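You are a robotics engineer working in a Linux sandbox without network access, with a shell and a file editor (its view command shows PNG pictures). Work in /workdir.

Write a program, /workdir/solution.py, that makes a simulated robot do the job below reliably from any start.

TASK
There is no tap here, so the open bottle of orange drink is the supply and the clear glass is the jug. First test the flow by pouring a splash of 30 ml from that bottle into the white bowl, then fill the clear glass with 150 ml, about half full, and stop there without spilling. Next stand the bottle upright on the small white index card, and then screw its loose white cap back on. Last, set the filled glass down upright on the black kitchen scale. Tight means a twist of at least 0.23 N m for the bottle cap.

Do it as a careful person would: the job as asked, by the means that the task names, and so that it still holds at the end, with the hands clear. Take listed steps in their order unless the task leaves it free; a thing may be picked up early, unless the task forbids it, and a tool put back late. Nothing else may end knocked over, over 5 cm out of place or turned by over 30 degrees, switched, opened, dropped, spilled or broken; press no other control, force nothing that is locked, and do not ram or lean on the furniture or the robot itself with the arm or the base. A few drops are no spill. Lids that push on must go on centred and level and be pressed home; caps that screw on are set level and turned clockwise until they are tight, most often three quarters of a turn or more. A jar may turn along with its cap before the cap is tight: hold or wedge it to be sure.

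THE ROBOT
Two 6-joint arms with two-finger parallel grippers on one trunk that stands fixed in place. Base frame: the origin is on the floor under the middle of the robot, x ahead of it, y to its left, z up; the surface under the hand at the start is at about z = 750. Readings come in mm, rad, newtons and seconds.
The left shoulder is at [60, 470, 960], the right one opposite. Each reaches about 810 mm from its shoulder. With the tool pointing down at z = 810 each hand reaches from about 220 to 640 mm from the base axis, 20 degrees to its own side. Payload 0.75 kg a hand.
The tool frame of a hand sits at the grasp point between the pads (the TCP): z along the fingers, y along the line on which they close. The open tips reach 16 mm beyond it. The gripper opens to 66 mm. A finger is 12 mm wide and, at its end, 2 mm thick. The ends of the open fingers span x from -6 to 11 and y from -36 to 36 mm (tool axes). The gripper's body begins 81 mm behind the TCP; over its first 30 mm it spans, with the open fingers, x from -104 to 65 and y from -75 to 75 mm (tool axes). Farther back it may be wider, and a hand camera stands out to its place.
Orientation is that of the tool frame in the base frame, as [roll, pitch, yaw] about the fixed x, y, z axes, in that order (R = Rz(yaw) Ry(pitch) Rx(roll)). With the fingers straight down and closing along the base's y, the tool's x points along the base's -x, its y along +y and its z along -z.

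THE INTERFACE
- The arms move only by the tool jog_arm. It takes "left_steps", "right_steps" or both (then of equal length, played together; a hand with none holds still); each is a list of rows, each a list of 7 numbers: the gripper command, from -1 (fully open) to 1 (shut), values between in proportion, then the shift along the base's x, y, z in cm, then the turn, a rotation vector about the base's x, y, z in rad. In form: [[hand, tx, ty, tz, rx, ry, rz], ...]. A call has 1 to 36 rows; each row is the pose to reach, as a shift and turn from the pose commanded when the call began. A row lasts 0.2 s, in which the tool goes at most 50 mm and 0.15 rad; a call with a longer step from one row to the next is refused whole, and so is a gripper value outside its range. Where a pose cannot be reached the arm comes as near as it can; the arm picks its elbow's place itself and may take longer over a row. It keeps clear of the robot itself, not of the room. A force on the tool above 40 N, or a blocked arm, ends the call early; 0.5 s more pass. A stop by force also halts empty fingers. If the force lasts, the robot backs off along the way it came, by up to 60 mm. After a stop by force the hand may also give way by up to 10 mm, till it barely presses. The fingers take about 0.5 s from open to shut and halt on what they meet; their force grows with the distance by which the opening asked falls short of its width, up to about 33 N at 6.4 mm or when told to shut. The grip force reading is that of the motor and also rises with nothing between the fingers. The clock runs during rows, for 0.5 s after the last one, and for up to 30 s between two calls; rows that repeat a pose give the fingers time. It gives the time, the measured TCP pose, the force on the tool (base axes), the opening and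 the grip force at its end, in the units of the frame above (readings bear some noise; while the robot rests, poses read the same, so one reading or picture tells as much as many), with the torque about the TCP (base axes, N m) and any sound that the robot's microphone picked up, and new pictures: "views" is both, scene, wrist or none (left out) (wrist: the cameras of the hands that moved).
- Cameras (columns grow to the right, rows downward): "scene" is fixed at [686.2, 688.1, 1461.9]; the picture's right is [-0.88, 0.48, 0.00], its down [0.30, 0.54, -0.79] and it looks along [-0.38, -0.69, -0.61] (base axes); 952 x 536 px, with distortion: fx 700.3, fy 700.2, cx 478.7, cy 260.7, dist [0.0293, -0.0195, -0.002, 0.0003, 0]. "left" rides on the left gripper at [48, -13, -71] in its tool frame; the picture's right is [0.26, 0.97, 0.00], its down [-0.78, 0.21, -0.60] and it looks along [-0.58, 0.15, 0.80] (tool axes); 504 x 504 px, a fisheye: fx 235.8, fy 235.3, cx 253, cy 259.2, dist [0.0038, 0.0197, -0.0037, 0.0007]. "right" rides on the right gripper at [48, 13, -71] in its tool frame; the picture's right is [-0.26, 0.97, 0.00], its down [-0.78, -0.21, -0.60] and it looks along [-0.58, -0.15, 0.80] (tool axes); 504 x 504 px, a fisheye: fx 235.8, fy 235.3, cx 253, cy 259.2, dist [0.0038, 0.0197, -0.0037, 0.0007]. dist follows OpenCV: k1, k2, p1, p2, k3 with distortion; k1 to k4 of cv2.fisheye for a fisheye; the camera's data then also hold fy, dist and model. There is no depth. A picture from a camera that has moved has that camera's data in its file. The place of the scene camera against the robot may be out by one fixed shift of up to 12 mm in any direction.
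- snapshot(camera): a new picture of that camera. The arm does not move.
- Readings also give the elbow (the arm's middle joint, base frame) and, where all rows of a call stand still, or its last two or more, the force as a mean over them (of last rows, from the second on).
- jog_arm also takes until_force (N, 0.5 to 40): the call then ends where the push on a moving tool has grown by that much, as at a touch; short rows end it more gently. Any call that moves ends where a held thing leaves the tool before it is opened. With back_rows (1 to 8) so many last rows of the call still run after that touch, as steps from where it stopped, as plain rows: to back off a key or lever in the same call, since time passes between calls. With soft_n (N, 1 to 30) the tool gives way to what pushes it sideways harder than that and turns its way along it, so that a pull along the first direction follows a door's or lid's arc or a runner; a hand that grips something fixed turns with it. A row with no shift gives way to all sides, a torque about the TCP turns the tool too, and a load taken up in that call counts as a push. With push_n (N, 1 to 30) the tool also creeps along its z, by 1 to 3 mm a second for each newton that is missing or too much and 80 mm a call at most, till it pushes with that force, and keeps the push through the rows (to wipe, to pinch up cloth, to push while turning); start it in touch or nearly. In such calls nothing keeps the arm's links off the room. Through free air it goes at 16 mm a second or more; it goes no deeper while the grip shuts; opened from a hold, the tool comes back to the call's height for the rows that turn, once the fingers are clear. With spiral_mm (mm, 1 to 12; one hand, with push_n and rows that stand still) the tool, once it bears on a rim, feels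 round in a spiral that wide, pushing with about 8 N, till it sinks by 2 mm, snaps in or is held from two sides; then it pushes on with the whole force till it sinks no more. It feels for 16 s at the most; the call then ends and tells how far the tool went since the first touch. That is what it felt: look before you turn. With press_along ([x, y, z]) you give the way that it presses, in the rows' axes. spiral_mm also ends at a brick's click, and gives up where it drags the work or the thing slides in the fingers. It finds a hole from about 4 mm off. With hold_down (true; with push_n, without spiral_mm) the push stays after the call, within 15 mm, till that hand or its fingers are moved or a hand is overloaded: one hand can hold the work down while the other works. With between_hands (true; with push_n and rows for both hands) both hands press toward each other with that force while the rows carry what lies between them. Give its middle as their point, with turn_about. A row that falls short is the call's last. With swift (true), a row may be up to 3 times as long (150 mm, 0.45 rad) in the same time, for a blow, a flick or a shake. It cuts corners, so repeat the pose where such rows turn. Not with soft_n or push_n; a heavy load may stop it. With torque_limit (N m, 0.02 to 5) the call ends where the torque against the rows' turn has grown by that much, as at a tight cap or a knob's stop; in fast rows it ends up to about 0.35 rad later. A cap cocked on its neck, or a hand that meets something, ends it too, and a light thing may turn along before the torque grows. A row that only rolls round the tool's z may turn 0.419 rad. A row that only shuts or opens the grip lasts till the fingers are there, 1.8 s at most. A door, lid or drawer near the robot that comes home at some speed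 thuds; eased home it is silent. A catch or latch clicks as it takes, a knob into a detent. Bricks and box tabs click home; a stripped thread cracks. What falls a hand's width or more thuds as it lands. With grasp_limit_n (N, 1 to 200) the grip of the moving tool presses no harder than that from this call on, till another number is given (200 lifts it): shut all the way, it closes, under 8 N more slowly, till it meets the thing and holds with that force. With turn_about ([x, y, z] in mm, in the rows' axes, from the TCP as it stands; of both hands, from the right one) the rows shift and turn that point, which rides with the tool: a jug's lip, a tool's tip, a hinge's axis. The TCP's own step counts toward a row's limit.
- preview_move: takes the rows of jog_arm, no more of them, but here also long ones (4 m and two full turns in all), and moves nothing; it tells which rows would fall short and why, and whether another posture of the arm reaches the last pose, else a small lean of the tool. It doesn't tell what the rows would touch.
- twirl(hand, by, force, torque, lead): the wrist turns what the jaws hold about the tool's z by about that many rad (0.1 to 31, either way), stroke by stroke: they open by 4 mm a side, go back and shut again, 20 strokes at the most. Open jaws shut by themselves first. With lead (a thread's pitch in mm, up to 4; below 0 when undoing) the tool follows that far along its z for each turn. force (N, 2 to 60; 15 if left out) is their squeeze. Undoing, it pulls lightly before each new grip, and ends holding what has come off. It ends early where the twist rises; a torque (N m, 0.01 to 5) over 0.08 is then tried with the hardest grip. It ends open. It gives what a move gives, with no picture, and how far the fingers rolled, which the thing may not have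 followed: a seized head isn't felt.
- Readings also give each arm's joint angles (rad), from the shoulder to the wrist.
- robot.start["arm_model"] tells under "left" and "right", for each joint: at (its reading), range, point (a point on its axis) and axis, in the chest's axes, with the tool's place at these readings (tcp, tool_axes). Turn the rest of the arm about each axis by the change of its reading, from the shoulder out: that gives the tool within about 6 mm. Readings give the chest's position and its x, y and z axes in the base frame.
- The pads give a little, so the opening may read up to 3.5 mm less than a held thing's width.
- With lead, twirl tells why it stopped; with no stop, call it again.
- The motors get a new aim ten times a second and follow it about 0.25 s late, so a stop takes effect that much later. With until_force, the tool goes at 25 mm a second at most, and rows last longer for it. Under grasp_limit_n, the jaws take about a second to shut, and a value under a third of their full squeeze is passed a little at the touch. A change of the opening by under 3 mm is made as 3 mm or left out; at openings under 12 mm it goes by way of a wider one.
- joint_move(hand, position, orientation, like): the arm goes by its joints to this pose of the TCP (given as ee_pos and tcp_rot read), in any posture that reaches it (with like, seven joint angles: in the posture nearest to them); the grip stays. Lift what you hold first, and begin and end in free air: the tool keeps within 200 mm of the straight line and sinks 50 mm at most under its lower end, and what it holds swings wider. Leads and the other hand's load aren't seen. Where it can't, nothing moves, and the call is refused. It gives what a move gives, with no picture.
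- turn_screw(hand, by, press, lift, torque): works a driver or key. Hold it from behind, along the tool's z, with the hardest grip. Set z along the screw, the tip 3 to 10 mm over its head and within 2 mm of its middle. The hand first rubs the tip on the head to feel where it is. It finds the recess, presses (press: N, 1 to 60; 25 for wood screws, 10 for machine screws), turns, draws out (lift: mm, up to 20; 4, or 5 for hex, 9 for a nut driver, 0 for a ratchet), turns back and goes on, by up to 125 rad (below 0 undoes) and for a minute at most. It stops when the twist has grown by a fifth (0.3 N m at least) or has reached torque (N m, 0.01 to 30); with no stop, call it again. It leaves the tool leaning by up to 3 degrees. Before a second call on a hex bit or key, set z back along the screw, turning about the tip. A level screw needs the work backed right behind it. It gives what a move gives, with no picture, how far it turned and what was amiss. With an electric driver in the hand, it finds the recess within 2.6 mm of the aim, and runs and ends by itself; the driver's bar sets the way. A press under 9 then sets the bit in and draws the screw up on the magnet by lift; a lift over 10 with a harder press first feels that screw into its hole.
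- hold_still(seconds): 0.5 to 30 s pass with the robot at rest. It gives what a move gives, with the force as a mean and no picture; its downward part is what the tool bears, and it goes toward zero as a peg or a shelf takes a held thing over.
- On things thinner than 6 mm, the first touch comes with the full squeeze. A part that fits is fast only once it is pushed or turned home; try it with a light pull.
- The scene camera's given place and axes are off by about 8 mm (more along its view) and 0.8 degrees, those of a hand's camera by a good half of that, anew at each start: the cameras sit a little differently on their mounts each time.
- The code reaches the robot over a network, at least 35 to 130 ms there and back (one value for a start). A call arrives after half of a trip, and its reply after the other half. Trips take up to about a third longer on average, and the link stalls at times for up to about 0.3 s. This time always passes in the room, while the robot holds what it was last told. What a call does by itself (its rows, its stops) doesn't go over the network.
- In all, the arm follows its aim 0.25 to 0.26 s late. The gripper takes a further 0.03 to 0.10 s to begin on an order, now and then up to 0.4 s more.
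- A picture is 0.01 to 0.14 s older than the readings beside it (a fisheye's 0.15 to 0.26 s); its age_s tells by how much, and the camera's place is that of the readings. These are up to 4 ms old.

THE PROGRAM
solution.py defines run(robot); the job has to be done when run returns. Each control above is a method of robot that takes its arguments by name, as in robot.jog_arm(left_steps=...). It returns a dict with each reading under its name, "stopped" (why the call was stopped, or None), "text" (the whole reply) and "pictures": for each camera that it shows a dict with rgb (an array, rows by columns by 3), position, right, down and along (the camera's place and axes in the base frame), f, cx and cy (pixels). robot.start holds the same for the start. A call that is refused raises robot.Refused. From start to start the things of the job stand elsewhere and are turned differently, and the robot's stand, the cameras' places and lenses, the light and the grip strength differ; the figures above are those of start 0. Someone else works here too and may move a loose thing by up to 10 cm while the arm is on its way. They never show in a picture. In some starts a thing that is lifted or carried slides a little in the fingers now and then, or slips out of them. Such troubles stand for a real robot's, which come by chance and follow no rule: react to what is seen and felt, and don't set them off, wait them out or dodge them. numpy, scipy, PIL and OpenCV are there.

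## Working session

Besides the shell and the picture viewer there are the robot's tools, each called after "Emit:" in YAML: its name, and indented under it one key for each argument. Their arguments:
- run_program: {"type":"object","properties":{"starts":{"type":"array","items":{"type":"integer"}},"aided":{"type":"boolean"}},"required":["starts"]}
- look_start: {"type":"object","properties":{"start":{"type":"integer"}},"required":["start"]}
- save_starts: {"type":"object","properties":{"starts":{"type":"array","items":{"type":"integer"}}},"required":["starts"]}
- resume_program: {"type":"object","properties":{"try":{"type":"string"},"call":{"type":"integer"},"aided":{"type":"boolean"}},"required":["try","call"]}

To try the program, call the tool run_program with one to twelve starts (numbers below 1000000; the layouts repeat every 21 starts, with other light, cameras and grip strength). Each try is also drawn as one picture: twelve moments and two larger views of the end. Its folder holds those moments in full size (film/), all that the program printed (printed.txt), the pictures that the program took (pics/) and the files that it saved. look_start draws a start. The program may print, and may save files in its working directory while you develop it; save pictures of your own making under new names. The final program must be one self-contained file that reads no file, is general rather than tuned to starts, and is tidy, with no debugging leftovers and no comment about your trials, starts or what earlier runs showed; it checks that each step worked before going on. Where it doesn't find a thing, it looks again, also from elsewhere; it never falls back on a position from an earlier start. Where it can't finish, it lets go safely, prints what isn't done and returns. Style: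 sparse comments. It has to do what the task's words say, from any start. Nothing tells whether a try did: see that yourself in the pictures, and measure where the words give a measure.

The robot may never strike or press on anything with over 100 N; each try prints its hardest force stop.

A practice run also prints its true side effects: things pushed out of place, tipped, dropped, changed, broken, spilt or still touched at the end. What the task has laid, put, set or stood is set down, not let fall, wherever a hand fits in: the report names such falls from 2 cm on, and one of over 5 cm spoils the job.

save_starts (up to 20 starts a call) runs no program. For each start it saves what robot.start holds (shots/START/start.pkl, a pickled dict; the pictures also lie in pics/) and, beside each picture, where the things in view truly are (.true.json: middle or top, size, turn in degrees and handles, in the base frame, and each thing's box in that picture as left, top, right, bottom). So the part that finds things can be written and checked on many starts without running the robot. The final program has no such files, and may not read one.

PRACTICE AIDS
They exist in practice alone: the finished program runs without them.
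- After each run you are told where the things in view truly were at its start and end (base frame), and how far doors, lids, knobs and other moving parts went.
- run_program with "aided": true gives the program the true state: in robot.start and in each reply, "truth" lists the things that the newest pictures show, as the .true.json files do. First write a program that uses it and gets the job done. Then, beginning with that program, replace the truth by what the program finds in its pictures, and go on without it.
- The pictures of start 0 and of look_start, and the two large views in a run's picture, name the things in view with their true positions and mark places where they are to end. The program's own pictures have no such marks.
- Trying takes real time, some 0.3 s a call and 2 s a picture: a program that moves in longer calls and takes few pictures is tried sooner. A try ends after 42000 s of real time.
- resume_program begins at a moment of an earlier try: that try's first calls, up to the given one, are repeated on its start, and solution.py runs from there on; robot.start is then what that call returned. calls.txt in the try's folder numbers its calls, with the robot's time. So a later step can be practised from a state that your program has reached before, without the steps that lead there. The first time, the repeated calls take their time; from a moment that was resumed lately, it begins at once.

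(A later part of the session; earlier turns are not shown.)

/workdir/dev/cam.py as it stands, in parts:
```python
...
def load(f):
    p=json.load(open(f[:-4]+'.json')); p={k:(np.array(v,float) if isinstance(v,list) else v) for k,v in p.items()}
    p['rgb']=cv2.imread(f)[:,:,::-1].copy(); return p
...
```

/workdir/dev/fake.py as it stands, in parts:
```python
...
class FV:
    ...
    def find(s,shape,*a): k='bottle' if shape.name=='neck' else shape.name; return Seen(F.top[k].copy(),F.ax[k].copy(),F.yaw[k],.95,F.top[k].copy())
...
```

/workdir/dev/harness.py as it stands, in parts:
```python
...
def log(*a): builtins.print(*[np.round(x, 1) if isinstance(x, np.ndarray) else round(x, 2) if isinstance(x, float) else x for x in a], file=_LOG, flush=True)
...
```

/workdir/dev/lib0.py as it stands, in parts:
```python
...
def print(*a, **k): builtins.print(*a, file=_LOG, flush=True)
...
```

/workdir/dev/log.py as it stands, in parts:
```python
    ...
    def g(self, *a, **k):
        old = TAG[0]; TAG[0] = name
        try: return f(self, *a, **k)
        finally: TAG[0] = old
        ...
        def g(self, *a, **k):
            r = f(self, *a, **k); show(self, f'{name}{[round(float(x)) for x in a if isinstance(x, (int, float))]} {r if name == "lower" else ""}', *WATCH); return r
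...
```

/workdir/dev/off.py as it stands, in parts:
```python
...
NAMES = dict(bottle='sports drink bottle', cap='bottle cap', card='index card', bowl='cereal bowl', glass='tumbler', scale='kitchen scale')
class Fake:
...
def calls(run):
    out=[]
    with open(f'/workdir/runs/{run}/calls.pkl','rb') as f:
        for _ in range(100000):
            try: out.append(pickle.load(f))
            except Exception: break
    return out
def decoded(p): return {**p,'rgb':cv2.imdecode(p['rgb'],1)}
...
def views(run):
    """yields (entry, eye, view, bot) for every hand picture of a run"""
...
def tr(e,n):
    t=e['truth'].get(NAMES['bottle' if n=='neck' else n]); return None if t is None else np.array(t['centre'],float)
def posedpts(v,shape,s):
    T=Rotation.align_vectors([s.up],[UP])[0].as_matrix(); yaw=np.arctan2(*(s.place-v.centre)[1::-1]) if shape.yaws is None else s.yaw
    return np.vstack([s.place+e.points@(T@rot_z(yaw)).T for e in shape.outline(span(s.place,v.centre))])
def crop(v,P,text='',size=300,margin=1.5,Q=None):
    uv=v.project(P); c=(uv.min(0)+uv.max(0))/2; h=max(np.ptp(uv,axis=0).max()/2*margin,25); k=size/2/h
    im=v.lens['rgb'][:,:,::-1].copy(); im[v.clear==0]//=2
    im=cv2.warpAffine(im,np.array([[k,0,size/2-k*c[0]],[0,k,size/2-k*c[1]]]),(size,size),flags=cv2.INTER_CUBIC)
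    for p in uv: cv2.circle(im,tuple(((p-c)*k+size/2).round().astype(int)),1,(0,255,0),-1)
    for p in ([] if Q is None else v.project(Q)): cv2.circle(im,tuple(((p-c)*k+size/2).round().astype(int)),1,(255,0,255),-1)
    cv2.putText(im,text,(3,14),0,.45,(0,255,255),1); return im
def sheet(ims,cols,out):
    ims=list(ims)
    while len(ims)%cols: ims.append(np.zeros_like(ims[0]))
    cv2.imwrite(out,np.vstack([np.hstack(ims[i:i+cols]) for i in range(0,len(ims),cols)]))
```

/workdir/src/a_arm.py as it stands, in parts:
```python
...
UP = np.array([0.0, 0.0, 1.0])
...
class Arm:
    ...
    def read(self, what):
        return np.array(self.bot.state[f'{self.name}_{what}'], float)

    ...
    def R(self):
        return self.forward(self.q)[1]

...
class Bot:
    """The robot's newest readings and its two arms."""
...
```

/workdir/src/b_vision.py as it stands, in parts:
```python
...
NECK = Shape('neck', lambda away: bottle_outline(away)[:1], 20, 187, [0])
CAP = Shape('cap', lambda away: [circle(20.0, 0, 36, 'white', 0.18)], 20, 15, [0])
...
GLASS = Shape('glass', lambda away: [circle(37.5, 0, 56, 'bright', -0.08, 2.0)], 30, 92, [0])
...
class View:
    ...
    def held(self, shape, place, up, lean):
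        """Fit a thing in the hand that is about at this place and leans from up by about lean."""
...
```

View /workdir/start0/pics/000_scene.png

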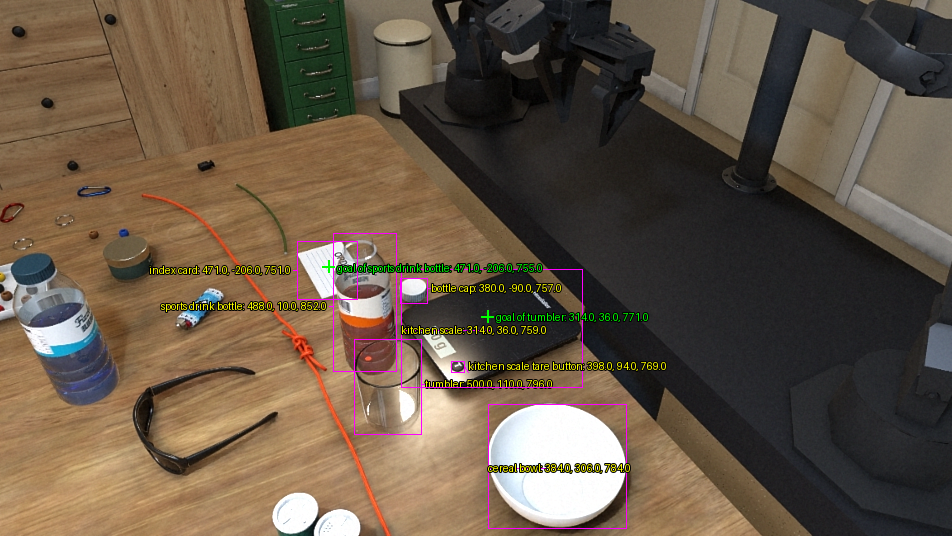

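```bash
cd /workdir; python3 - <<'E'
exec(open('/workdir/dev/off.py').read())
ims=[]
for s in (41,43,49,54):
    run=f'020_start{s}'; C=calls(run)
    idx=[i for i,e in enumerate(C) if e['tag'] in('stand_bottle','onto_card') and 'right' in e['pictures']]; print(s,idx)
    ims+=[decoded(C[i]['pictures']['right'])['rgb'][:,:,::-1] for i in (idx[0],idx[-2],idx[-1])]
    for i in range(idx[-2]-1,idx[-1]):
        e=C[i]; t=e['truth'][NAMES['bottle']]
        if e['control']!='snapshot': print('  ',i,np.round(e['right_ee_pos']),e['right_grip_width'],t['centre'],t['tilt'])
    print(tr(C[idx[-1]],'card'))
sheet([cv2.resize(i[130:480,80:430],(420,420),interpolation=cv2.INTER_CUBIC) for i in [ims[k] for k in (0,3,6,9,1,4,7,10,2,5,8,11)]],4,'view/a.png')
E
```

```text
41 [102, 138, 150]
   137 [ 453. -249.  993.] 34.8 [453.0, -235.0, 896.0] 5
   139 [ 454. -249.  964.] 34.8 [454.0, -235.0, 867.0] 5
   140 [ 454. -249.  960.] 34.8 [454.0, -235.0, 862.0] 5
   141 [ 454. -249.  956.] 34.8 [454.0, -235.0, 859.0] 5
   142 [ 454. -249.  953.] 34.8 [454.0, -235.0, 856.0] 5
   143 [ 454. -249.  953.] 34.8 [454.0, -235.0, 856.0] 5
   144 [ 454. -248.  953.] 34.8 [454.0, -235.0, 856.0] 5
   145 [ 454. -248.  953.] 34.8 [454.0, -235.0, 856.0] 4
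   146 [ 454. -248.  953.] 44.8 [455.0, -232.0, 855.0] 3
   147 [ 454. -248.  954.] 65.6 [455.0, -227.0, 854.0] 0
   148 [ 384. -248. 1001.] 65.6 [455.0, -227.0, 854.0] 0
   149 [ 384. -249.  996.] 65.6 [455.0, -227.0, 854.0] 0
[ 473. -246.  751.]
43 [102, 120, 132]
   119 [ 462. -202.  974.] 34.9 [466.0, -202.0, 886.0] 3
   121 [ 463. -201.  956.] 34.9 [467.0, -200.0, 868.0] 3
   122 [ 463. -201.  952.] 34.9 [467.0, -200.0, 865.0] 3
   123 [ 463. -201.  949.] 34.9 [467.0, -200.0, 861.0] 3
   124 [ 463. -201.  945.] 34.9 [467.0, -200.0, 857.0] 3
   125 [ 463. -202.  943.] 34.9 [467.0, -200.0, 855.0] 3
   126 [ 463. -201.  943.] 34.9 [467.0, -200.0, 855.0] 3
   127 [ 464. -201.  943.] 34.9 [468.0, -200.0, 856.0] 3
   128 [ 464. -201.  943.] 34.9 [468.0, -199.0, 856.0] 3
   129 [ 464. -201.  943.] 45.0 [466.0, -203.0, 855.0] 1
   130 [ 464. -201.  944.] 65.9 [465.0, -204.0, 854.0] 0
   131 [ 396. -207.  996.] 65.9 [465.0, -204.0, 854.0] 0
[ 480. -200.  751.]
49 [103, 130, 153, 166]
   152 [ 514. -113. 1063.] 34.6 [526.0, -134.0, 960.0] 1
   154 [ 517. -112.  971.] 34.6 [530.0, -137.0, 868.0] 0
   155 [ 517. -114.  969.] 34.6 [529.0, -139.0, 866.0] 0
   156 [ 517. -115.  964.] 34.6 [529.0, -140.0, 862.0] 0
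   157 [ 517. -115.  958.] 34.6 [529.0, -141.0, 857.0] 0
   158 [ 517. -115.  956.] 34.6 [529.0, -141.0, 854.0] 0
   159 [ 517. -115.  956.] 34.6 [529.0, -141.0, 854.0] 0
   160 [ 516. -115.  956.] 34.6 [529.0, -141.0, 854.0] 0
   161 [ 516. -115.  956.] 34.6 [529.0, -141.0, 854.0] 0
   162 [ 516. -115.  956.] 34.6 [529.0, -141.0, 854.0] 0
   163 [ 516. -116.  957.] 44.7 [529.0, -141.0, 854.0] 0
   164 [ 516. -114.  958.] 65.7 [529.0, -141.0, 854.0] 0
   165 [ 446. -126. 1003.] 65.7 [529.0, -141.0, 854.0] 0
[ 532. -135.  751.]
54 [106, 127, 138]
   126 [ 450. -269.  979.] 34.8 [449.0, -243.0, 893.0] 1
   128 [ 446. -270.  952.] 34.8 [444.0, -243.0, 865.0] 1
   129 [ 445. -270.  949.] 34.8 [443.0, -242.0, 862.0] 1
   130 [ 445. -271.  944.] 34.8 [443.0, -243.0, 857.0] 1
   131 [ 444. -272.  942.] 34.8 [443.0, -243.0, 855.0] 1
   132 [ 444. -271.  942.] 34.8 [442.0, -243.0, 855.0] 1
   133 [ 444. -270.  942.] 34.8 [442.0, -243.0, 855.0] 1
   134 [ 444. -270.  942.] 34.8 [442.0, -243.0, 855.0] 1
   135 [ 446. -271.  944.] 44.8 [442.0, -242.0, 854.0] 0
   136 [ 446. -271.  945.] 65.9 [442.0, -242.0, 854.0] 0
   137 [ 377. -270.  994.] 65.9 [442.0, -242.0, 854.0] 0
[ 476. -255.  751.]
```

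View /workdir/view/a.png

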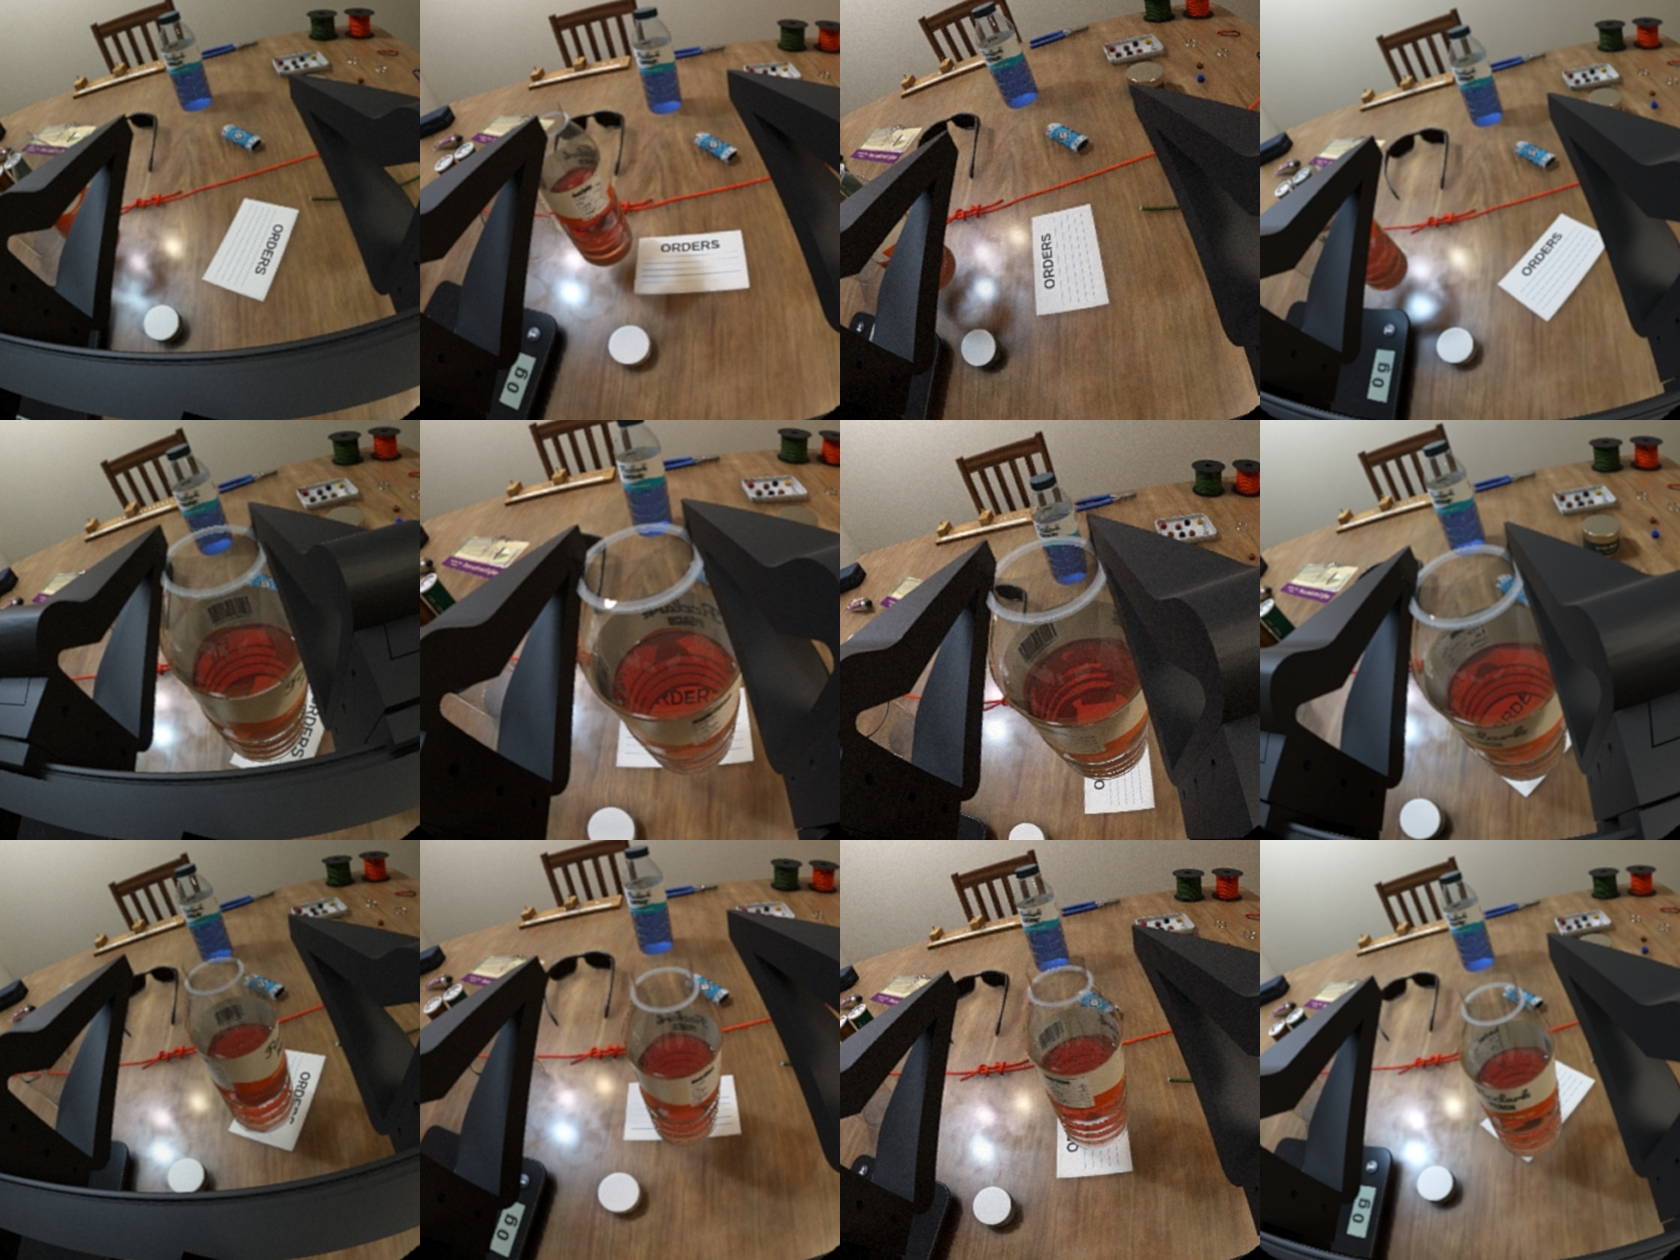

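```bash
cd /workdir; cat > dev/t26.py <<'E'
exec(open('/workdir/dev/off.py').read())
import os,re
for run in ['020_start41','020_start43','020_start49','020_start54']+[d[5:] for d in sorted(glob.glob('runs/019_*'))]:
    txt=open(f'runs/{run}/log.txt').read().split('\n')
    if not any('STOOD' in l and 'miss [' in l for l in txt): continue
    k=[i for i,l in enumerate(txt) if l.startswith('STOOD')][0]
    c=[i for i in range(k) if re.match(r'\s+find stand_bottle card',txt[i])]
    print(run); print(*[txt[i][:100] for i in range(c[0],k+1) if 'find' in txt[i] or 'held' in txt[i] or 'STOOD' in txt[i]],txt[k][60:],sep='\n')
E
python3 dev/t26.py
```

```text
020_start41
  find stand_bottle card 0.99 [ 475.2 -258.9  762.2] up [-2.2 -1.8] d 13.05
  find take_bottle bottle 0.87 [517.4 -36.4 939.6] up [-1.8 -1.3] d 34.91
  find take_bottle bottle 0.82 [517.5 -33.3 945.4] up [-1.8 -1.7] d 3.03
  find take_bottle bottle 0.73 [516.3 -32.2 943.8] up [-2.4 -2.3] d 1.72
  held take_bottle bottle 0.72 at [-2.1 -0.2 11.1] axis [57.2  0.1 -3.1]
  find take_bottle bottle 0.89 [518.2 -35.4 939.2] up [-1.6 -1.5] d 3.78
  find take_bottle bottle 0.78 [517.1 -33.7 944.3] up [-2.2 -1.6] d 2.1
  find take_bottle bottle 0.74 [517.1 -33.5 944.4] up [-1.8 -2.9] d 0.14
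  held take_bottle bottle 0.73 at [-3.  -0.5  8.8] axis [57.1 -0.2 -4.5]
  held take_bottle bottle 0.78 at [-3.8 -0.4  9.8] axis [57.  -3.3 -4.4]
  held onto_card bottle 0.8 at [-4.1 -0.4  8.6] axis [57.  -2.3 -5. ]
  find stand_bottle bottle 0.84 [ 465.5 -233.7  945.4] up [-2.3 -1.5] d 14.01
STOOD bottle[455,-227,854]y-15t0 card[473,-246,751]y152t0 spot [-7.6  8.9  0. ] miss [-10.4  10.1 10
ot [-7.6  8.9  0. ] miss [-10.4  10.1 103. ] L 801.1 to_left [ 2.5 32.   0. ]
020_start43
  find stand_bottle card 1.0 [ 471.3 -200.4  753.1] up [-0.2 -0.6] d 10.38
  find take_bottle bottle 0.78 [510.4 -97.1 932. ] up [-0.2 -1.8] d 9.11
  find take_bottle bottle 0.84 [512.1 -98.6 935.1] up [ 0.3 -1.7] d 2.3
  find take_bottle bottle 0.71 [512.4 -98.5 935.3] up [ 1.3 -1.5] d 0.27
  held take_bottle bottle 0.66 at [-1.4  0.1  7.7] axis [57.2 -1.6 -3.5]
  held take_bottle bottle 0.68 at [-4.  -0.5  9. ] axis [57.   0.3 -6. ]
  held onto_card bottle 0.75 at [-3.5 -0.1  8.5] axis [57.  -0.8 -6. ]
  find stand_bottle bottle 0.76 [ 464.7 -208.6  936.4] up [-0.3 -2.1] d 10.56
STOOD bottle[465,-204,854]y77t0 card[480,-200,751]y-90t0 spot [0. 0. 0.] miss [-15.  -4. 103.] L 786
t [0. 0. 0.] miss [-15.  -4. 103.] L 786.41 to_left [2.4 9.4 0. ]
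020_start49
  find stand_bottle card 0.96 [ 524.1 -113.   767. ] up [-4.3 -0.1] d 38.71
  find take_bottle bottle 0.77 [525.4  69.3 948.7] up [-5.   1.1] d 28.37
  find take_bottle bottle 0.72 [522.7  68.5 951.1] up [-4.9  1.5] d 2.76
  find take_bottle bottle 0.74 [523.3  64.7 951.8] up [-5.5 -0. ] d 3.87
  held take_bottle bottle 0.77 at [-4.4 -0.4  9.7] axis [57.1  0.4 -4.6]
STOP 198.2 take_bottle stopped in row 10 (right hand): the held thing left the tool; the commanded p
  find stand_bottle card 0.96 [ 525.7 -112.4  768.4] up [-4.2  0.1] d 1.72
  find take_bottle bottle 0.76 [527.1  81.3 950.9] up [-4.9  0.4] d 17.05
  find take_bottle bottle 0.71 [525.4  82.5 951. ] up [-5.1  1.2] d 2.02
  find take_bottle bottle 0.75 [526.2  79.1 950.5] up [-5.6  0. ] d 3.44
  held take_bottle bottle 0.75 at [-3.8 -0.3  9.7] axis [57.1  1.1 -4.3]
  held take_bottle bottle 0.76 at [-4.4 -1.2 10.1] axis [57.1  1.1 -4.5]
  held hoist_bottle bottle 0.75 at [-3.6 -0.6  9.3] axis [57.1  0.5 -4.5]
  held onto_card bottle 0.78 at [-3.3 -0.3  9. ] axis [57.1  0.2 -5.3]
  find stand_bottle bottle 0.81 [ 523.4 -108.9  951.7] up [-5.2  1.1] d 4.12
STOOD bottle[529,-141,854]y19t0 card[532,-135,751]y3t0 spot [0. 0. 0.] miss [ -3.  -6. 103.] L 770.1
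[0. 0. 0.] miss [ -3.  -6. 103.] L 770.11 to_left [  4.5 -37.7   0. ]
020_start54
  find stand_bottle card 0.97 [ 470.6 -293.9  751.6] up [0.1 0.1] d 40.43
  find take_bottle bottle 0.85 [504.  -51.2 928.4] up [0.8 1.7] d 28.23
  find take_bottle bottle 0.73 [504.2 -50.3 933.9] up [-1.3  0.5] d 0.83
  find take_bottle bottle 0.78 [504.4 -46.7 934.2] up [-0.1  0. ] d 3.63
  held take_bottle bottle 0.79 at [-3.2 -0.6  7.3] axis [57.2 -0.1 -3.4]
  held take_bottle bottle 0.73 at [-1.6 -0.2  5.8] axis [57.1  0.4 -4.5]
  held onto_card bottle 0.83 at [-4.3 -0.7  8.5] axis [57.1  0.2 -4.6]
  find stand_bottle bottle 0.82 [ 449.5 -272.4  933.8] up [0.  2.2] d 6.03
STOOD bottle[442,-242,854]y-107t0 card[476,-255,751]y-44t0 spot [-15.3  23.8   0. ] miss [-18.7 -10.
pot [-15.3  23.8   0. ] miss [-18.7 -10.8 103. ] L 808.05 to_left [-23.4  12.    0. ]
019_start22
  find stand_bottle card 1.0 [ 472.5 -198.   753.3] up [-0.3 -0.3] d 9.12
  find take_bottle bottle 0.75 [504.3 -95.2 931.4] up [-0.3 -1.6] d 9.82
  find take_bottle bottle 0.8 [506.5 -97.9 935.8] up [ 0.5 -1.6] d 3.54
  find take_bottle bottle 0.69 [506.4 -97.6 936.5] up [ 0.9 -1.4] d 0.28
  held take_bottle bottle 0.65 at [-3.5 -0.2  8.9] axis [57.1  0.1 -5.3]
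  held take_bottle bottle 0.69 at [-4.  -0.5  8.9] axis [57.   0.1 -5.7]
  held onto_card bottle 0.73 at [-3.5 -0.2  8.3] axis [57.  -2.5 -5.3]
  find stand_bottle bottle 0.76 [ 468.  -195.6  935.7] up [-0.8 -0.7] d 4.16
STOOD bottle[468,-193,854]y75t0 card[480,-200,751]y-90t0 spot [0. 0. 0.] miss [-12.   7. 103.] L 778
t [0. 0. 0.] miss [-12.   7. 103.] L 778.65 to_left [4.6 9.7 0. ]
019_start24
  find stand_bottle card 0.98 [ 526.5 -135.8  762.5] up [-2.2 -3.2] d 21.98
  find take_bottle bottle 0.77 [548.5  12.1 942.9] up [-1.2 -4.7] d 16.15
  find take_bottle bottle 0.66 [552.   15.3 944. ] up [-1.3 -1.6] d 4.74
  find take_bottle bottle 0.77 [549.   14.4 945.7] up [-1.  -5.1] d 3.11
  held take_bottle bottle 0.74 at [-2.6 -0.2 10.6] axis [57.1  0.8 -4.2]
  held take_bottle bottle 0.78 at [-3.7 -0.6 11.6] axis [57.1  0.9 -4.2]
  held hoist_bottle bottle 0.78 at [-1.8 -0.   9.5] axis [57.2 -0.7 -3.3]
  held onto_card bottle 0.76 at [-2.2  0.1 10. ] axis [57.1  0.1 -4.2]
  held onto_card bottle 0.74 at [-2.7 -0.2 10.6] axis [57.2  0.1 -4. ]
  find stand_bottle bottle 0.82 [ 523.6 -139.9  946.2] up [-2.  -4.4] d 1.3
STOOD bottle[519,-141,854]y-18t0 card[527,-141,751]y92t0 spot [0. 0. 0.] miss [ -8.   0. 103.] L 764
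t [0. 0. 0.] miss [ -8.   0. 103.] L 764.12 to_left [ 2.  13.6  0. ]
019_start25
  find stand_bottle card 1.0 [ 533.6 -225.   751.9] up [-0.1  0.9] d 15.18
  find take_bottle bottle 0.75 [555.4 -67.3 930.7] up [0.1 0.2] d 15.77
  find take_bottle bottle 0.73 [558.7 -66.5 934.9] up [ 0.8 -1.6] d 3.44
  find take_bottle bottle 0.8 [556.4 -66.  933.9] up [0.  0.6] d 2.39
  held take_bottle bottle 0.77 at [-1.3 -0.8  9.4] axis [57.2  0.1 -3.1]
  held take_bottle bottle 0.76 at [-3.7 -0.3  9.1] axis [57.1  2.  -4.1]
  held onto_card bottle 0.74 at [-3.5 -0.1  8.8] axis [57.1  2.  -3.9]
  held onto_card bottle 0.74 at [-3.4 -0.3  8.8] axis [57.1  1.9 -4. ]
  find stand_bottle bottle 0.82 [ 534.6 -199.4  934.6] up [0.3 1.2] d 2.08
STOOD bottle[534,-194,854]y-5t0 card[545,-216,751]y93t0 spot [-1.7 26.9  0. ] miss [ -9.3  -4.9 103.
 [-1.7 26.9  0. ] miss [ -9.3  -4.9 103. ] L 815.97 to_left [ -9.7 -14.5   0. ]
```

```bash
cd /workdir; grep -h "find watch\|find approach" runs/020_*/log.txt | cut -c1-100; python3 - <<'E'
exec(open('/workdir/dev/off.py').read())
ims=[]
for s in (32,36,41,49):
    run=f'020_start{s}'; k=0
    for e,eye,v,b in views(run):
        if e['tag']=='watch' and eye.arm.name=='right' and k<2:
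            k+=1; g=tr(e,'glass'); g[2]=842; s1=v.find(GLASS,g,60)
            ims.append(cv2.resize(crop(v,posedpts(v,GLASS,s1),f'{s} {s1.score:.2f} {(s1.level-g).round()}',440,5),(440,440)))
sheet(ims,4,'view/a.png')
E
```

```text
  find watch glass 0.66 [674.1 200.  846.8] up [-1.6 -1.4] d 176.67
  find watch glass 0.78 [777.6 279.6 845.3] up [ 2.  -4.5] d 130.6
  find watch glass 0.66 [625.  252.3 847.9] up [ 0.1 -1.9] d 135.13
  find watch glass 0.8 [506.   70.2 845.1] up [-1.1 -0. ] d 19.46
  find watch glass 0.66 [506.1  57.2 848.6] up [-3.9  1.1] d 12.96
  find watch glass 0.74 [ 5.152e+02 -1.000e-01  8.427e+02] up [0.9 0.2] d 29.08
  find watch glass 0.67 [516.6  10.4 836.1] up [-3.   0.2] d 10.59
  find watch glass 0.64 [514.6 181.  839.8] up [-3.9  4.9] d 22.67
  find watch glass 0.55 [509.5 171.9 834.4] up [-3.1  1.8] d 10.46
  find watch glass 0.74 [495.2  75.2 853.3] up [-2.3 -0.2] d 40.06
  find watch glass 0.58 [501.9  73.1 846.5] up [-2.9 -0.3] d 7.1
```

View /workdir/view/a.png

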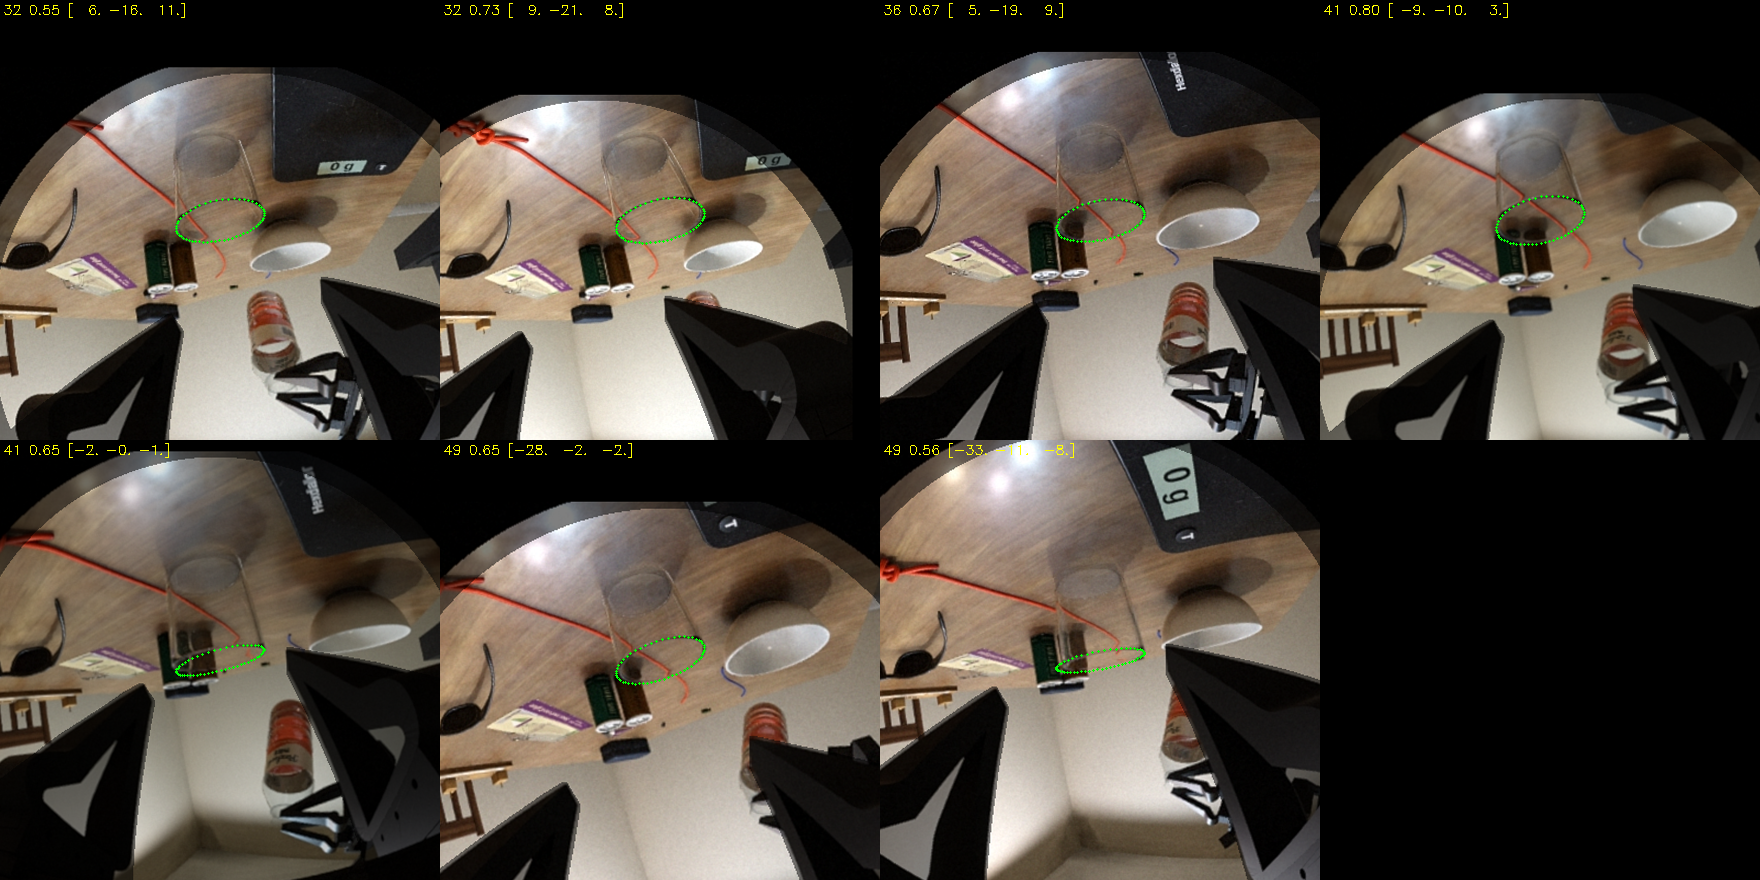

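```bash
cd /workdir; cat > dev/t27.py <<'E'
exec(open('/workdir/dev/off.py').read())
ims=[]
for run in ('020_start43','020_start41','020_start54'):
    k=0
    for e,eye,v,b in views(run):
        if e['tag'] in('tighten_cap',) and eye.arm.name=='right' and k<3:
            k+=1; a=eye.arm; top=a.p+a.R@[5,0,24]
            s=v.held(CAP,top,UP,0.02); s2=v.held(CAP,s.place,UP,0.2); n=v.held(NECK,s.place-UP*22,UP,.01)
            print(run,e['i'],'true tilt',e['truth'][NAMES['cap']]['tilt'],round(s.score,2),round(s2.score,2),np.degrees(s2.up[:2]),a.R.T@(s2.place-a.p),'neck',round(n.score,2),n.place-s2.place)
            ims.append(crop(v,posedpts(v,CAP,s2),f"{run[-2:]} t{e['truth'][NAMES['cap']]['tilt']}",400,1.8))
        if e['tag']=='seat_cap' and eye.arm.name=='right': last=v,a0 if 0 else eye.arm.p+eye.arm.R@[6,0,12]
    v,c=last; ims.append(crop(v,np.array([c+[25,25,0],c-[25,25,0],c+[25,-25,0],c-[25,-25,0]]),'hover',400,1.3))
sheet(ims,4,'view/a.png')
E
python3 dev/t27.py; grep -h -B1 -A3 "lower\[9[3-6]" runs/018_*/log.txt runs/019_*/log.txt | grep "cap\[" | cut -c1-160 | head -30
```

```text
020_start43 188 true tilt 17 0.59 0.91 [15.06  3.89] [11.1  -2.05 19.2 ] neck 0.54 [-2.84 -0.92 -3.85]
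020_start43 196 true tilt 6 0.97 0.98 [ 2.87 -6.26] [ 0.39 -3.02 26.15] neck 0.35 [ 0.33 -3.21 -7.05]
020_start43 206 true tilt 5 0.94 0.94 [ 1.69 -6.22] [ 4.93  0.25 24.45] neck 0.39 [ 1.54 -3.26 -6.84]
020_start41 214 true tilt 0 0.87 0.87 [2.01 0.18] [ 8.62  0.17 23.89] neck 0.84 [ 0.76  4.46 -9.65]
020_start41 222 true tilt 0 0.88 0.89 [-13.19 -43.  ] [ 8.69  0.93 25.97] neck 0.84 [ 1.72  6.34 -7.47]
020_start41 229 true tilt 0 0.88 0.88 [2.16 0.03] [ 6.32 -1.81 25.73] neck 0.82 [ 1.07  4.57 -9.97]
020_start54 197 true tilt 0 0.91 0.93 [ 2.51 -3.28] [ 5.34 -0.47 16.43] neck 0.44 [-2.43 -5.78  1.59]
020_start54 207 true tilt 0 0.91 0.93 [ 0.88 -1.56] [ 5.92  1.86 24.02] neck 0.51 [-2.5  -5.8   3.38]
020_start54 218 true tilt 0 0.94 0.94 [ 2.38 -2.88] [ 4.08 -1.13 25.41] neck 0.53 [-2.68 -5.39  2.34]
lower[954, 3] True 209.4 r [ 466.5 -191.7  966.3] F [13, 9, 5] Tz -0.02 g 39.8 bottle[467,-194,854]y77t0 cap[467,-194,955]y-110t0
  cap_height 21.5 true [ 0.   0.  23.5] cap[467,-194,955]y-110t0
lower[953, 3] True 208.7 r [ 520.5 -144.   964.9] F [-4, -5, -4] Tz -0.0 g 39.9 bottle[521,-141,854]y-18t1 cap[522,-141,955]y-140t1
  cap_height 44.75 true [ 1.   0.  23.5] cap[522,-141,955]y-140t1
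```

View /workdir/view/a.png

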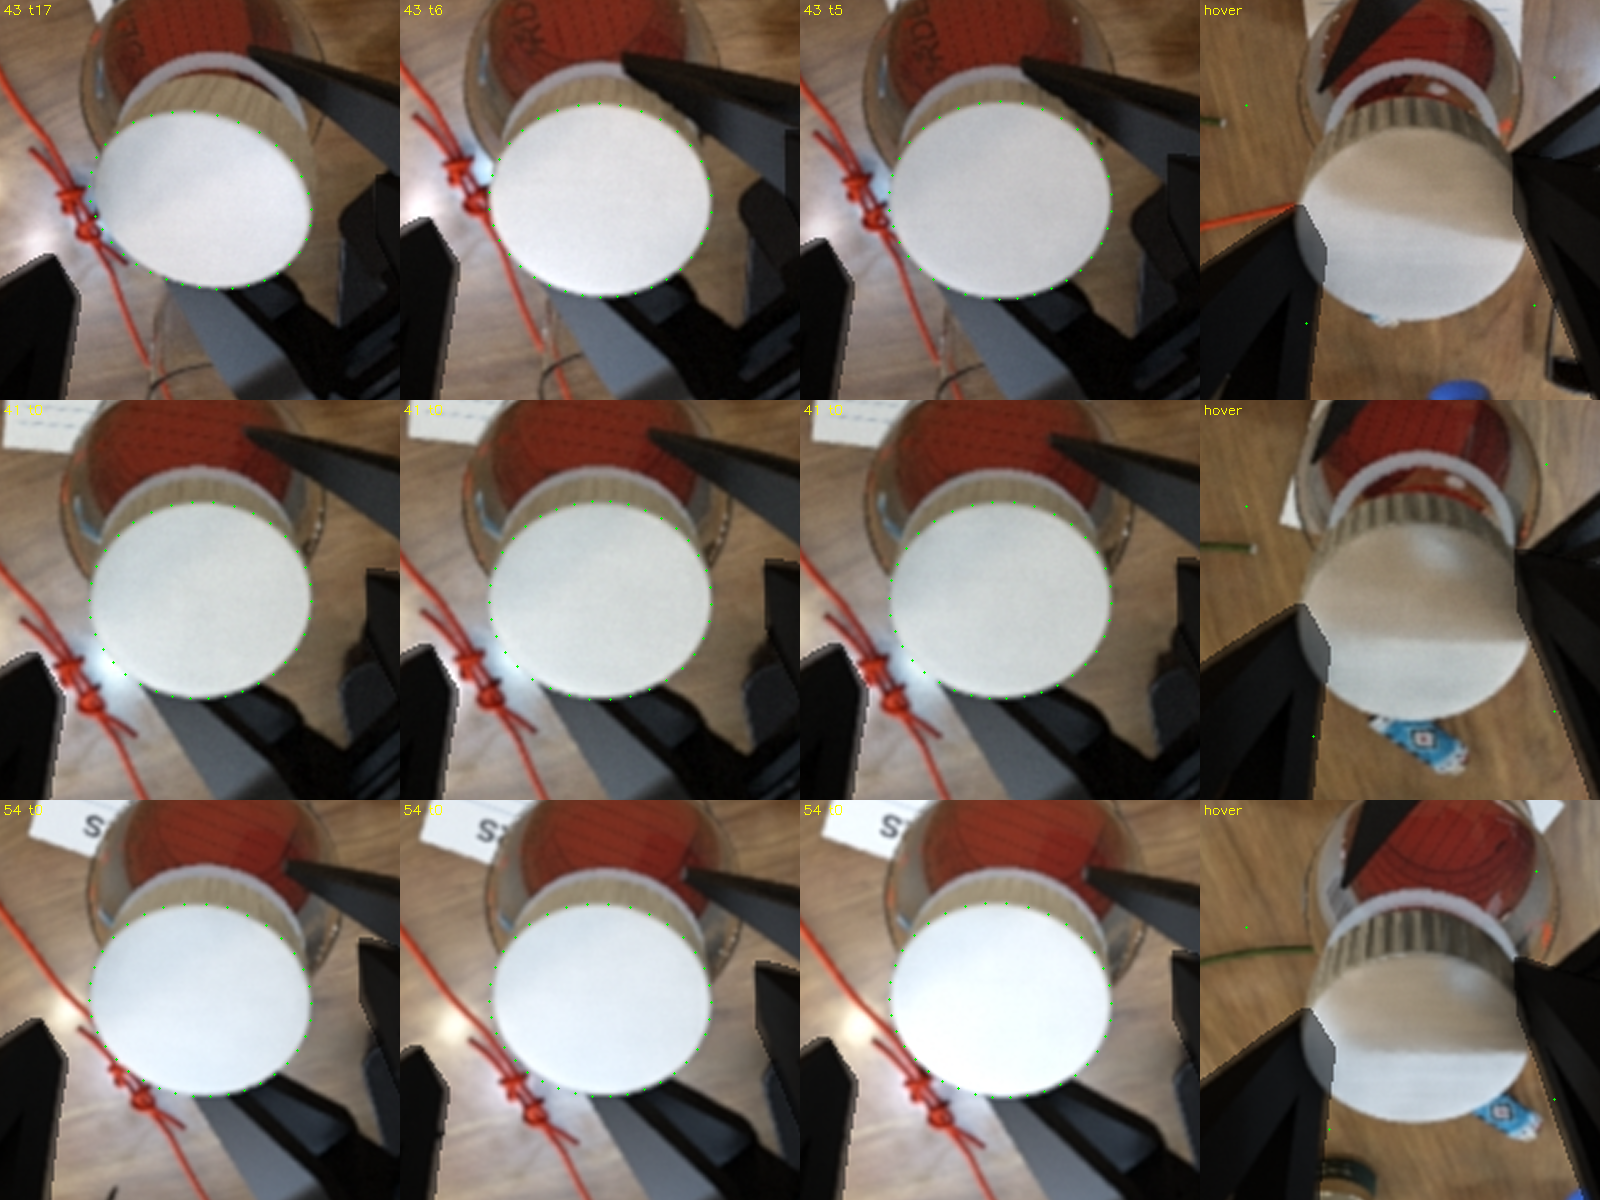

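```bash
cd /workdir; python3 - <<'E'
exec(open('/workdir/dev/off.py').read())
np.set_printoptions(precision=0)
for run,h,rng in (('020_start41','right',(200,222)),('020_start41','right',(236,254)),('020_start54','right',(176,200)),('020_start43','right',(178,200))):
    f=Fake.__new__(Fake); f.start=pickle.load(open(f'/workdir/runs/{run}/start.pkl','rb')); b=Bot(f); a=getattr(b,h); C=calls(run); print(run,h)
    for i in range(*rng):
        e=C[i]
        if e['control']=='snapshot': continue
        b.state.update(e); aim=C[i+1]['aim'][h]
        print(' ',i,(1000*(a.q-aim)).round(),'dq',(1000*(a.q-np.delete(C[i-1][h+'_joint angles'],2))).round()[1:3],a.read('ft_force').round(),'STOP' if e['stopped'] else '')
E
```

```text
020_start41 right
  200 [-0.  7.  9.  0.  7. -0.] dq [ 4. -4.] [-15.  -9.  -3.] 
  202 [-0.  7. -6.  2.  8. -0.] dq [1. 4.] [2. 2. 7.] 
  203 [-0.  6. -4.  3.  8. -0.] dq [ 0. 10.] [3. 3. 6.] 
  204 [-0.  5. -8.  3. 10. -0.] dq [0. 5.] [4. 3. 9.] 
  205 [ -0.   3. -13.   3.  13.  -2.] dq [0. 2.] [11.  8. 18.] 
  206 [ -0.  -1. -14.   3.  13.  -7.] dq [-3.  7.] [13.  7. 20.] 
  207 [-2. 25.  4. -0.  2. -2.] dq [-2.  0.] [7. 2. 3.] 
  208 [0. 0. 0. 0. 0. 0.] dq [-45.  98.] [9. 6. 6.] STOP
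  209 [1. 0. 0. 0. 0. 0.] dq [0. 0.] [-3. -2. -2.] 
  210 [ 0. 26.  7.  2. -2.  0.] dq [-30. -49.] [  1.   2. -10.] 
  211 [ 0. -9. -7.  1.  4.  0.] dq [11. -2.] [-10.  -7.  -3.] 
  212 [  0. -12. -10.   1.   6.   0.] dq [5. 0.] [1. 0. 7.] 
  213 [ -9.   3. -17.  18.  27.  -2.] dq [ 50. -64.] [-17. -10.  -6.] 
  215 [-12.  41. -31.  25.  33.  -8.] dq [-1. 68.] [18. 11.  3.] 
  216 [-12.  37. -24.  24.  26. -10.] dq [-4.  7.] [17.  9.  2.] 
  217 [  1. -17. -10.  -5.   5.  -7.] dq [-45.  76.] [ 2.  1. 11.] 
  218 [  1. -17. -10.  -7.   6.  -7.] dq [0. 0.] [2. 2. 2.] 
  219 [ 1. 28.  6. -5. -0. -3.] dq [-21. -22.] [-0. -0. -9.] 
  220 [ -6.   3. -16.  18.  25.  -6.] dq [  54. -110.] [-18. -10.  -7.] 
  221 [ -8.  34. -31.  25.  33. -11.] dq [ 0. 12.] [16. 10.  4.] 
020_start41 right
  236 [-14.   2. -33.  27.  35. -14.] dq [ 0. 16.] [2. 1. 7.] 
  238 [-10.   2. -28.  20.  34. -10.] dq [ 9. 54.] [4. 2. 7.] 
  239 [-11.   2. -28.  18.  29. -10.] dq [0. 0.] [4. 1. 7.] 
  240 [0. 0. 0. 0. 0. 0.] dq [-28.  47.] [-4. -2. -3.] STOP
  241 [ 0.  0. -2.  0.  3. -2.] dq [ 0. -2.] [-8. -4. -3.] 
  242 [  0.  27.   5.   3.  -1. -19.] dq [-12. -28.] [ -0.  -0. -10.] 
  243 [ -3.  -7.  -2.  13.   5. -13.] dq [ 23. -71.] [-18. -10.  -7.] 
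  244 [ -3.  -9. -16.  15.  13. -22.] dq [ 5. 12.] [2. 2. 8.] 
  246 [ -3.  -9. -15.  17.  13. -22.] dq [12. 42.] [3. 2. 7.] 
  247 [ -5.  -9. -14.  17.   8. -25.] dq [0. 1.] [ 7.  4. 10.] 
  248 [0. 0. 0. 0. 0. 0.] dq [-2.  4.] [-12.  -8.  -7.] STOP
  249 [0. 0. 0. 0. 0. 0.] dq [0. 0.] [-2. -1. -2.] 
  250 [ 0. 33. -3. -2.  0.  3.] dq [  -7. -114.] [-1. -1. -9.] 
  251 [-4. 12. -5.  3.  5. -3.] dq [-1.  4.] [ 0. -0.  4.] 
  252 [ 3. 39. -5.  3. -2. -3.] dq [-271.   64.] [18.  3.  6.] 
  253 [ 3. 39. -3.  3. -2. -3.] dq [0. 2.] [17.  3.  6.] 
020_start54 right
  176 [ -3.  -4. -15.   1.  14.  -7.] dq [0. 2.] [ 6.  3. 21.] 
  177 [ -3.  -6. -20.   1.  19.  -7.] dq [0. 2.] [ 6.  2. 22.] 
  178 [-1. 21.  4.  2.  3. -4.] dq [-1.  0.] [ 0.  1. -0.] 
  179 [0. 0. 0. 0. 0. 0.] dq [-26.  43.] [13. 10. 18.] 
  180 [-9. 45.  4.  5. -3. -5.] dq [-6.  7.] [16.  8. -0.] 
  181 [-11. -18.  20.  -6. -15.   3.] dq [ 16. -26.] [-8. -7. 10.] 
  182 [-12. -26.  18. -14. -14.  12.] dq [  9. -10.] [-8. -8. 12.] 
  183 [-12. -14.  14. -19.  -5.  10.] dq [21. -4.] [-9. -9.  9.] 
  184 [-14.  34.  19. -18.  -4.   5.] dq [-13.  16.] [18.  6.  1.] 
  186 [-14. -18.   9. -18.   1.   5.] dq [2. 0.] [-4. -6. 14.] 
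  187 [-14. -20.   2. -18.   7.   5.] dq [0. 0.] [ 6. -0. 22.] 
  188 [-16. -20.  -1. -17.   9.   5.] dq [2. 4.] [ 7. -1. 23.] 
  189 [-14. -27.  -0.  -8.   2.   3.] dq [-4.  7.] [ 8.  3. 29.] 
  190 [ -5.   8.  19. -12.   1.   7.] dq [0. 0.] [-6. -6. -1.] 
  191 [-5.  8. 19. -1.  3.  5.] dq [0. 0.] [-4. -3. -1.] 
  192 [-5. 43. 28. -1. -0.  3.] dq [ -3. -37.] [ 1.  1. -8.] 
  193 [-5. 45. 25. -1.  8.  3.] dq [-5. -9.] [ 3.  2. -7.] 
  194 [  3.  -5.  37. -20. -20.  11.] dq [ 5. 19.] [-10.  -6.  -2.] 
  195 [  2.  29.  46. -18. -26.  11.] dq [-26.  -1.] [ 7.  4. -6.] 
  196 [ -2. -11.  46. -12. -21.  11.] dq [19. -9.] [-15.  -8.  -5.] 
  198 [  1.  -4.  28. -18. -13.  13.] dq [ 9. 37.] [1. 2. 7.] 
  199 [ -4.  33.  42. -16. -22.  12.] dq [-9. -7.] [ 4.  2. -7.] 
020_start43 right
  178 [ -5.   6. -12.  -0.  13.  -9.] dq [0. 3.] [ 8.  4. 14.] 
  179 [ -5.   3. -16.  -2.  15.  -9.] dq [-2.  4.] [12.  5. 19.] 
  180 [-1. 27.  4.  1.  4. -2.] dq [0. 0.] [ 3.  2. -0.] 
  181 [0. 0. 0. 0. 0. 0.] dq [-14.  42.] [-1. -0.  3.] STOP
  182 [-1.  0.  0.  2.  0.  0.] dq [0. 0.] [-1.  0. -0.] 
  183 [ 0. 30.  7.  2. -6.  2.] dq [-24. -49.] [ 1. -1. -9.] 
  184 [  0. -13.   5.   0.  -8.   5.] dq [ 0. -2.] [-12.  -9.  -4.] 
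  185 [  0. -14.  -3.  -3.  -7.   0.] dq [12.  0.] [-3. -3.  1.] 
  186 [ -9.   6. -22.  24.  28.  -6.] dq [ 65. -91.] [-12.  -6.  -3.] 
  187 [-13.  46. -36.  26.  38. -14.] dq [-6.  6.] [20. 11.  3.] 
  189 [ -9.  49. -44.  28.  46. -10.] dq [-19.  73.] [20. 12.  4.] 
  190 [-11.  44. -39.  28.  39. -14.] dq [-5.  5.] [14.  8. -0.] 
  191 [  2. -21.   6.   8.  -2. -31.] dq [-49.  89.] [-15. -10.  -0.] 
  192 [  2. -16.   6.  -3.  -4.   2.] dq [5. 0.] [-12.  -8.  -1.] 
  193 [ 2. 24. 11.  3. -8.  3.] dq [-33. -14.] [ -0.   1. -10.] 
  194 [-11.   6. -21.  27.  28.  -6.] dq [  75. -143.] [-18.  -9.  -6.] 
  195 [-14.  35. -40.  26.  40. -12.] dq [ 0. 24.] [17.  7.  5.] 
  197 [-15.   2. -34.  26.  39. -10.] dq [23. 30.] [ 3. -1. 10.] 
  198 [-15.   2. -32.  24.  32. -10.] dq [0. 2.] [ 9.  2. 10.] 
  199 [0. 0. 0. 0. 0. 0.] dq [-11.  21.] [6. 4. 5.] STOP
```

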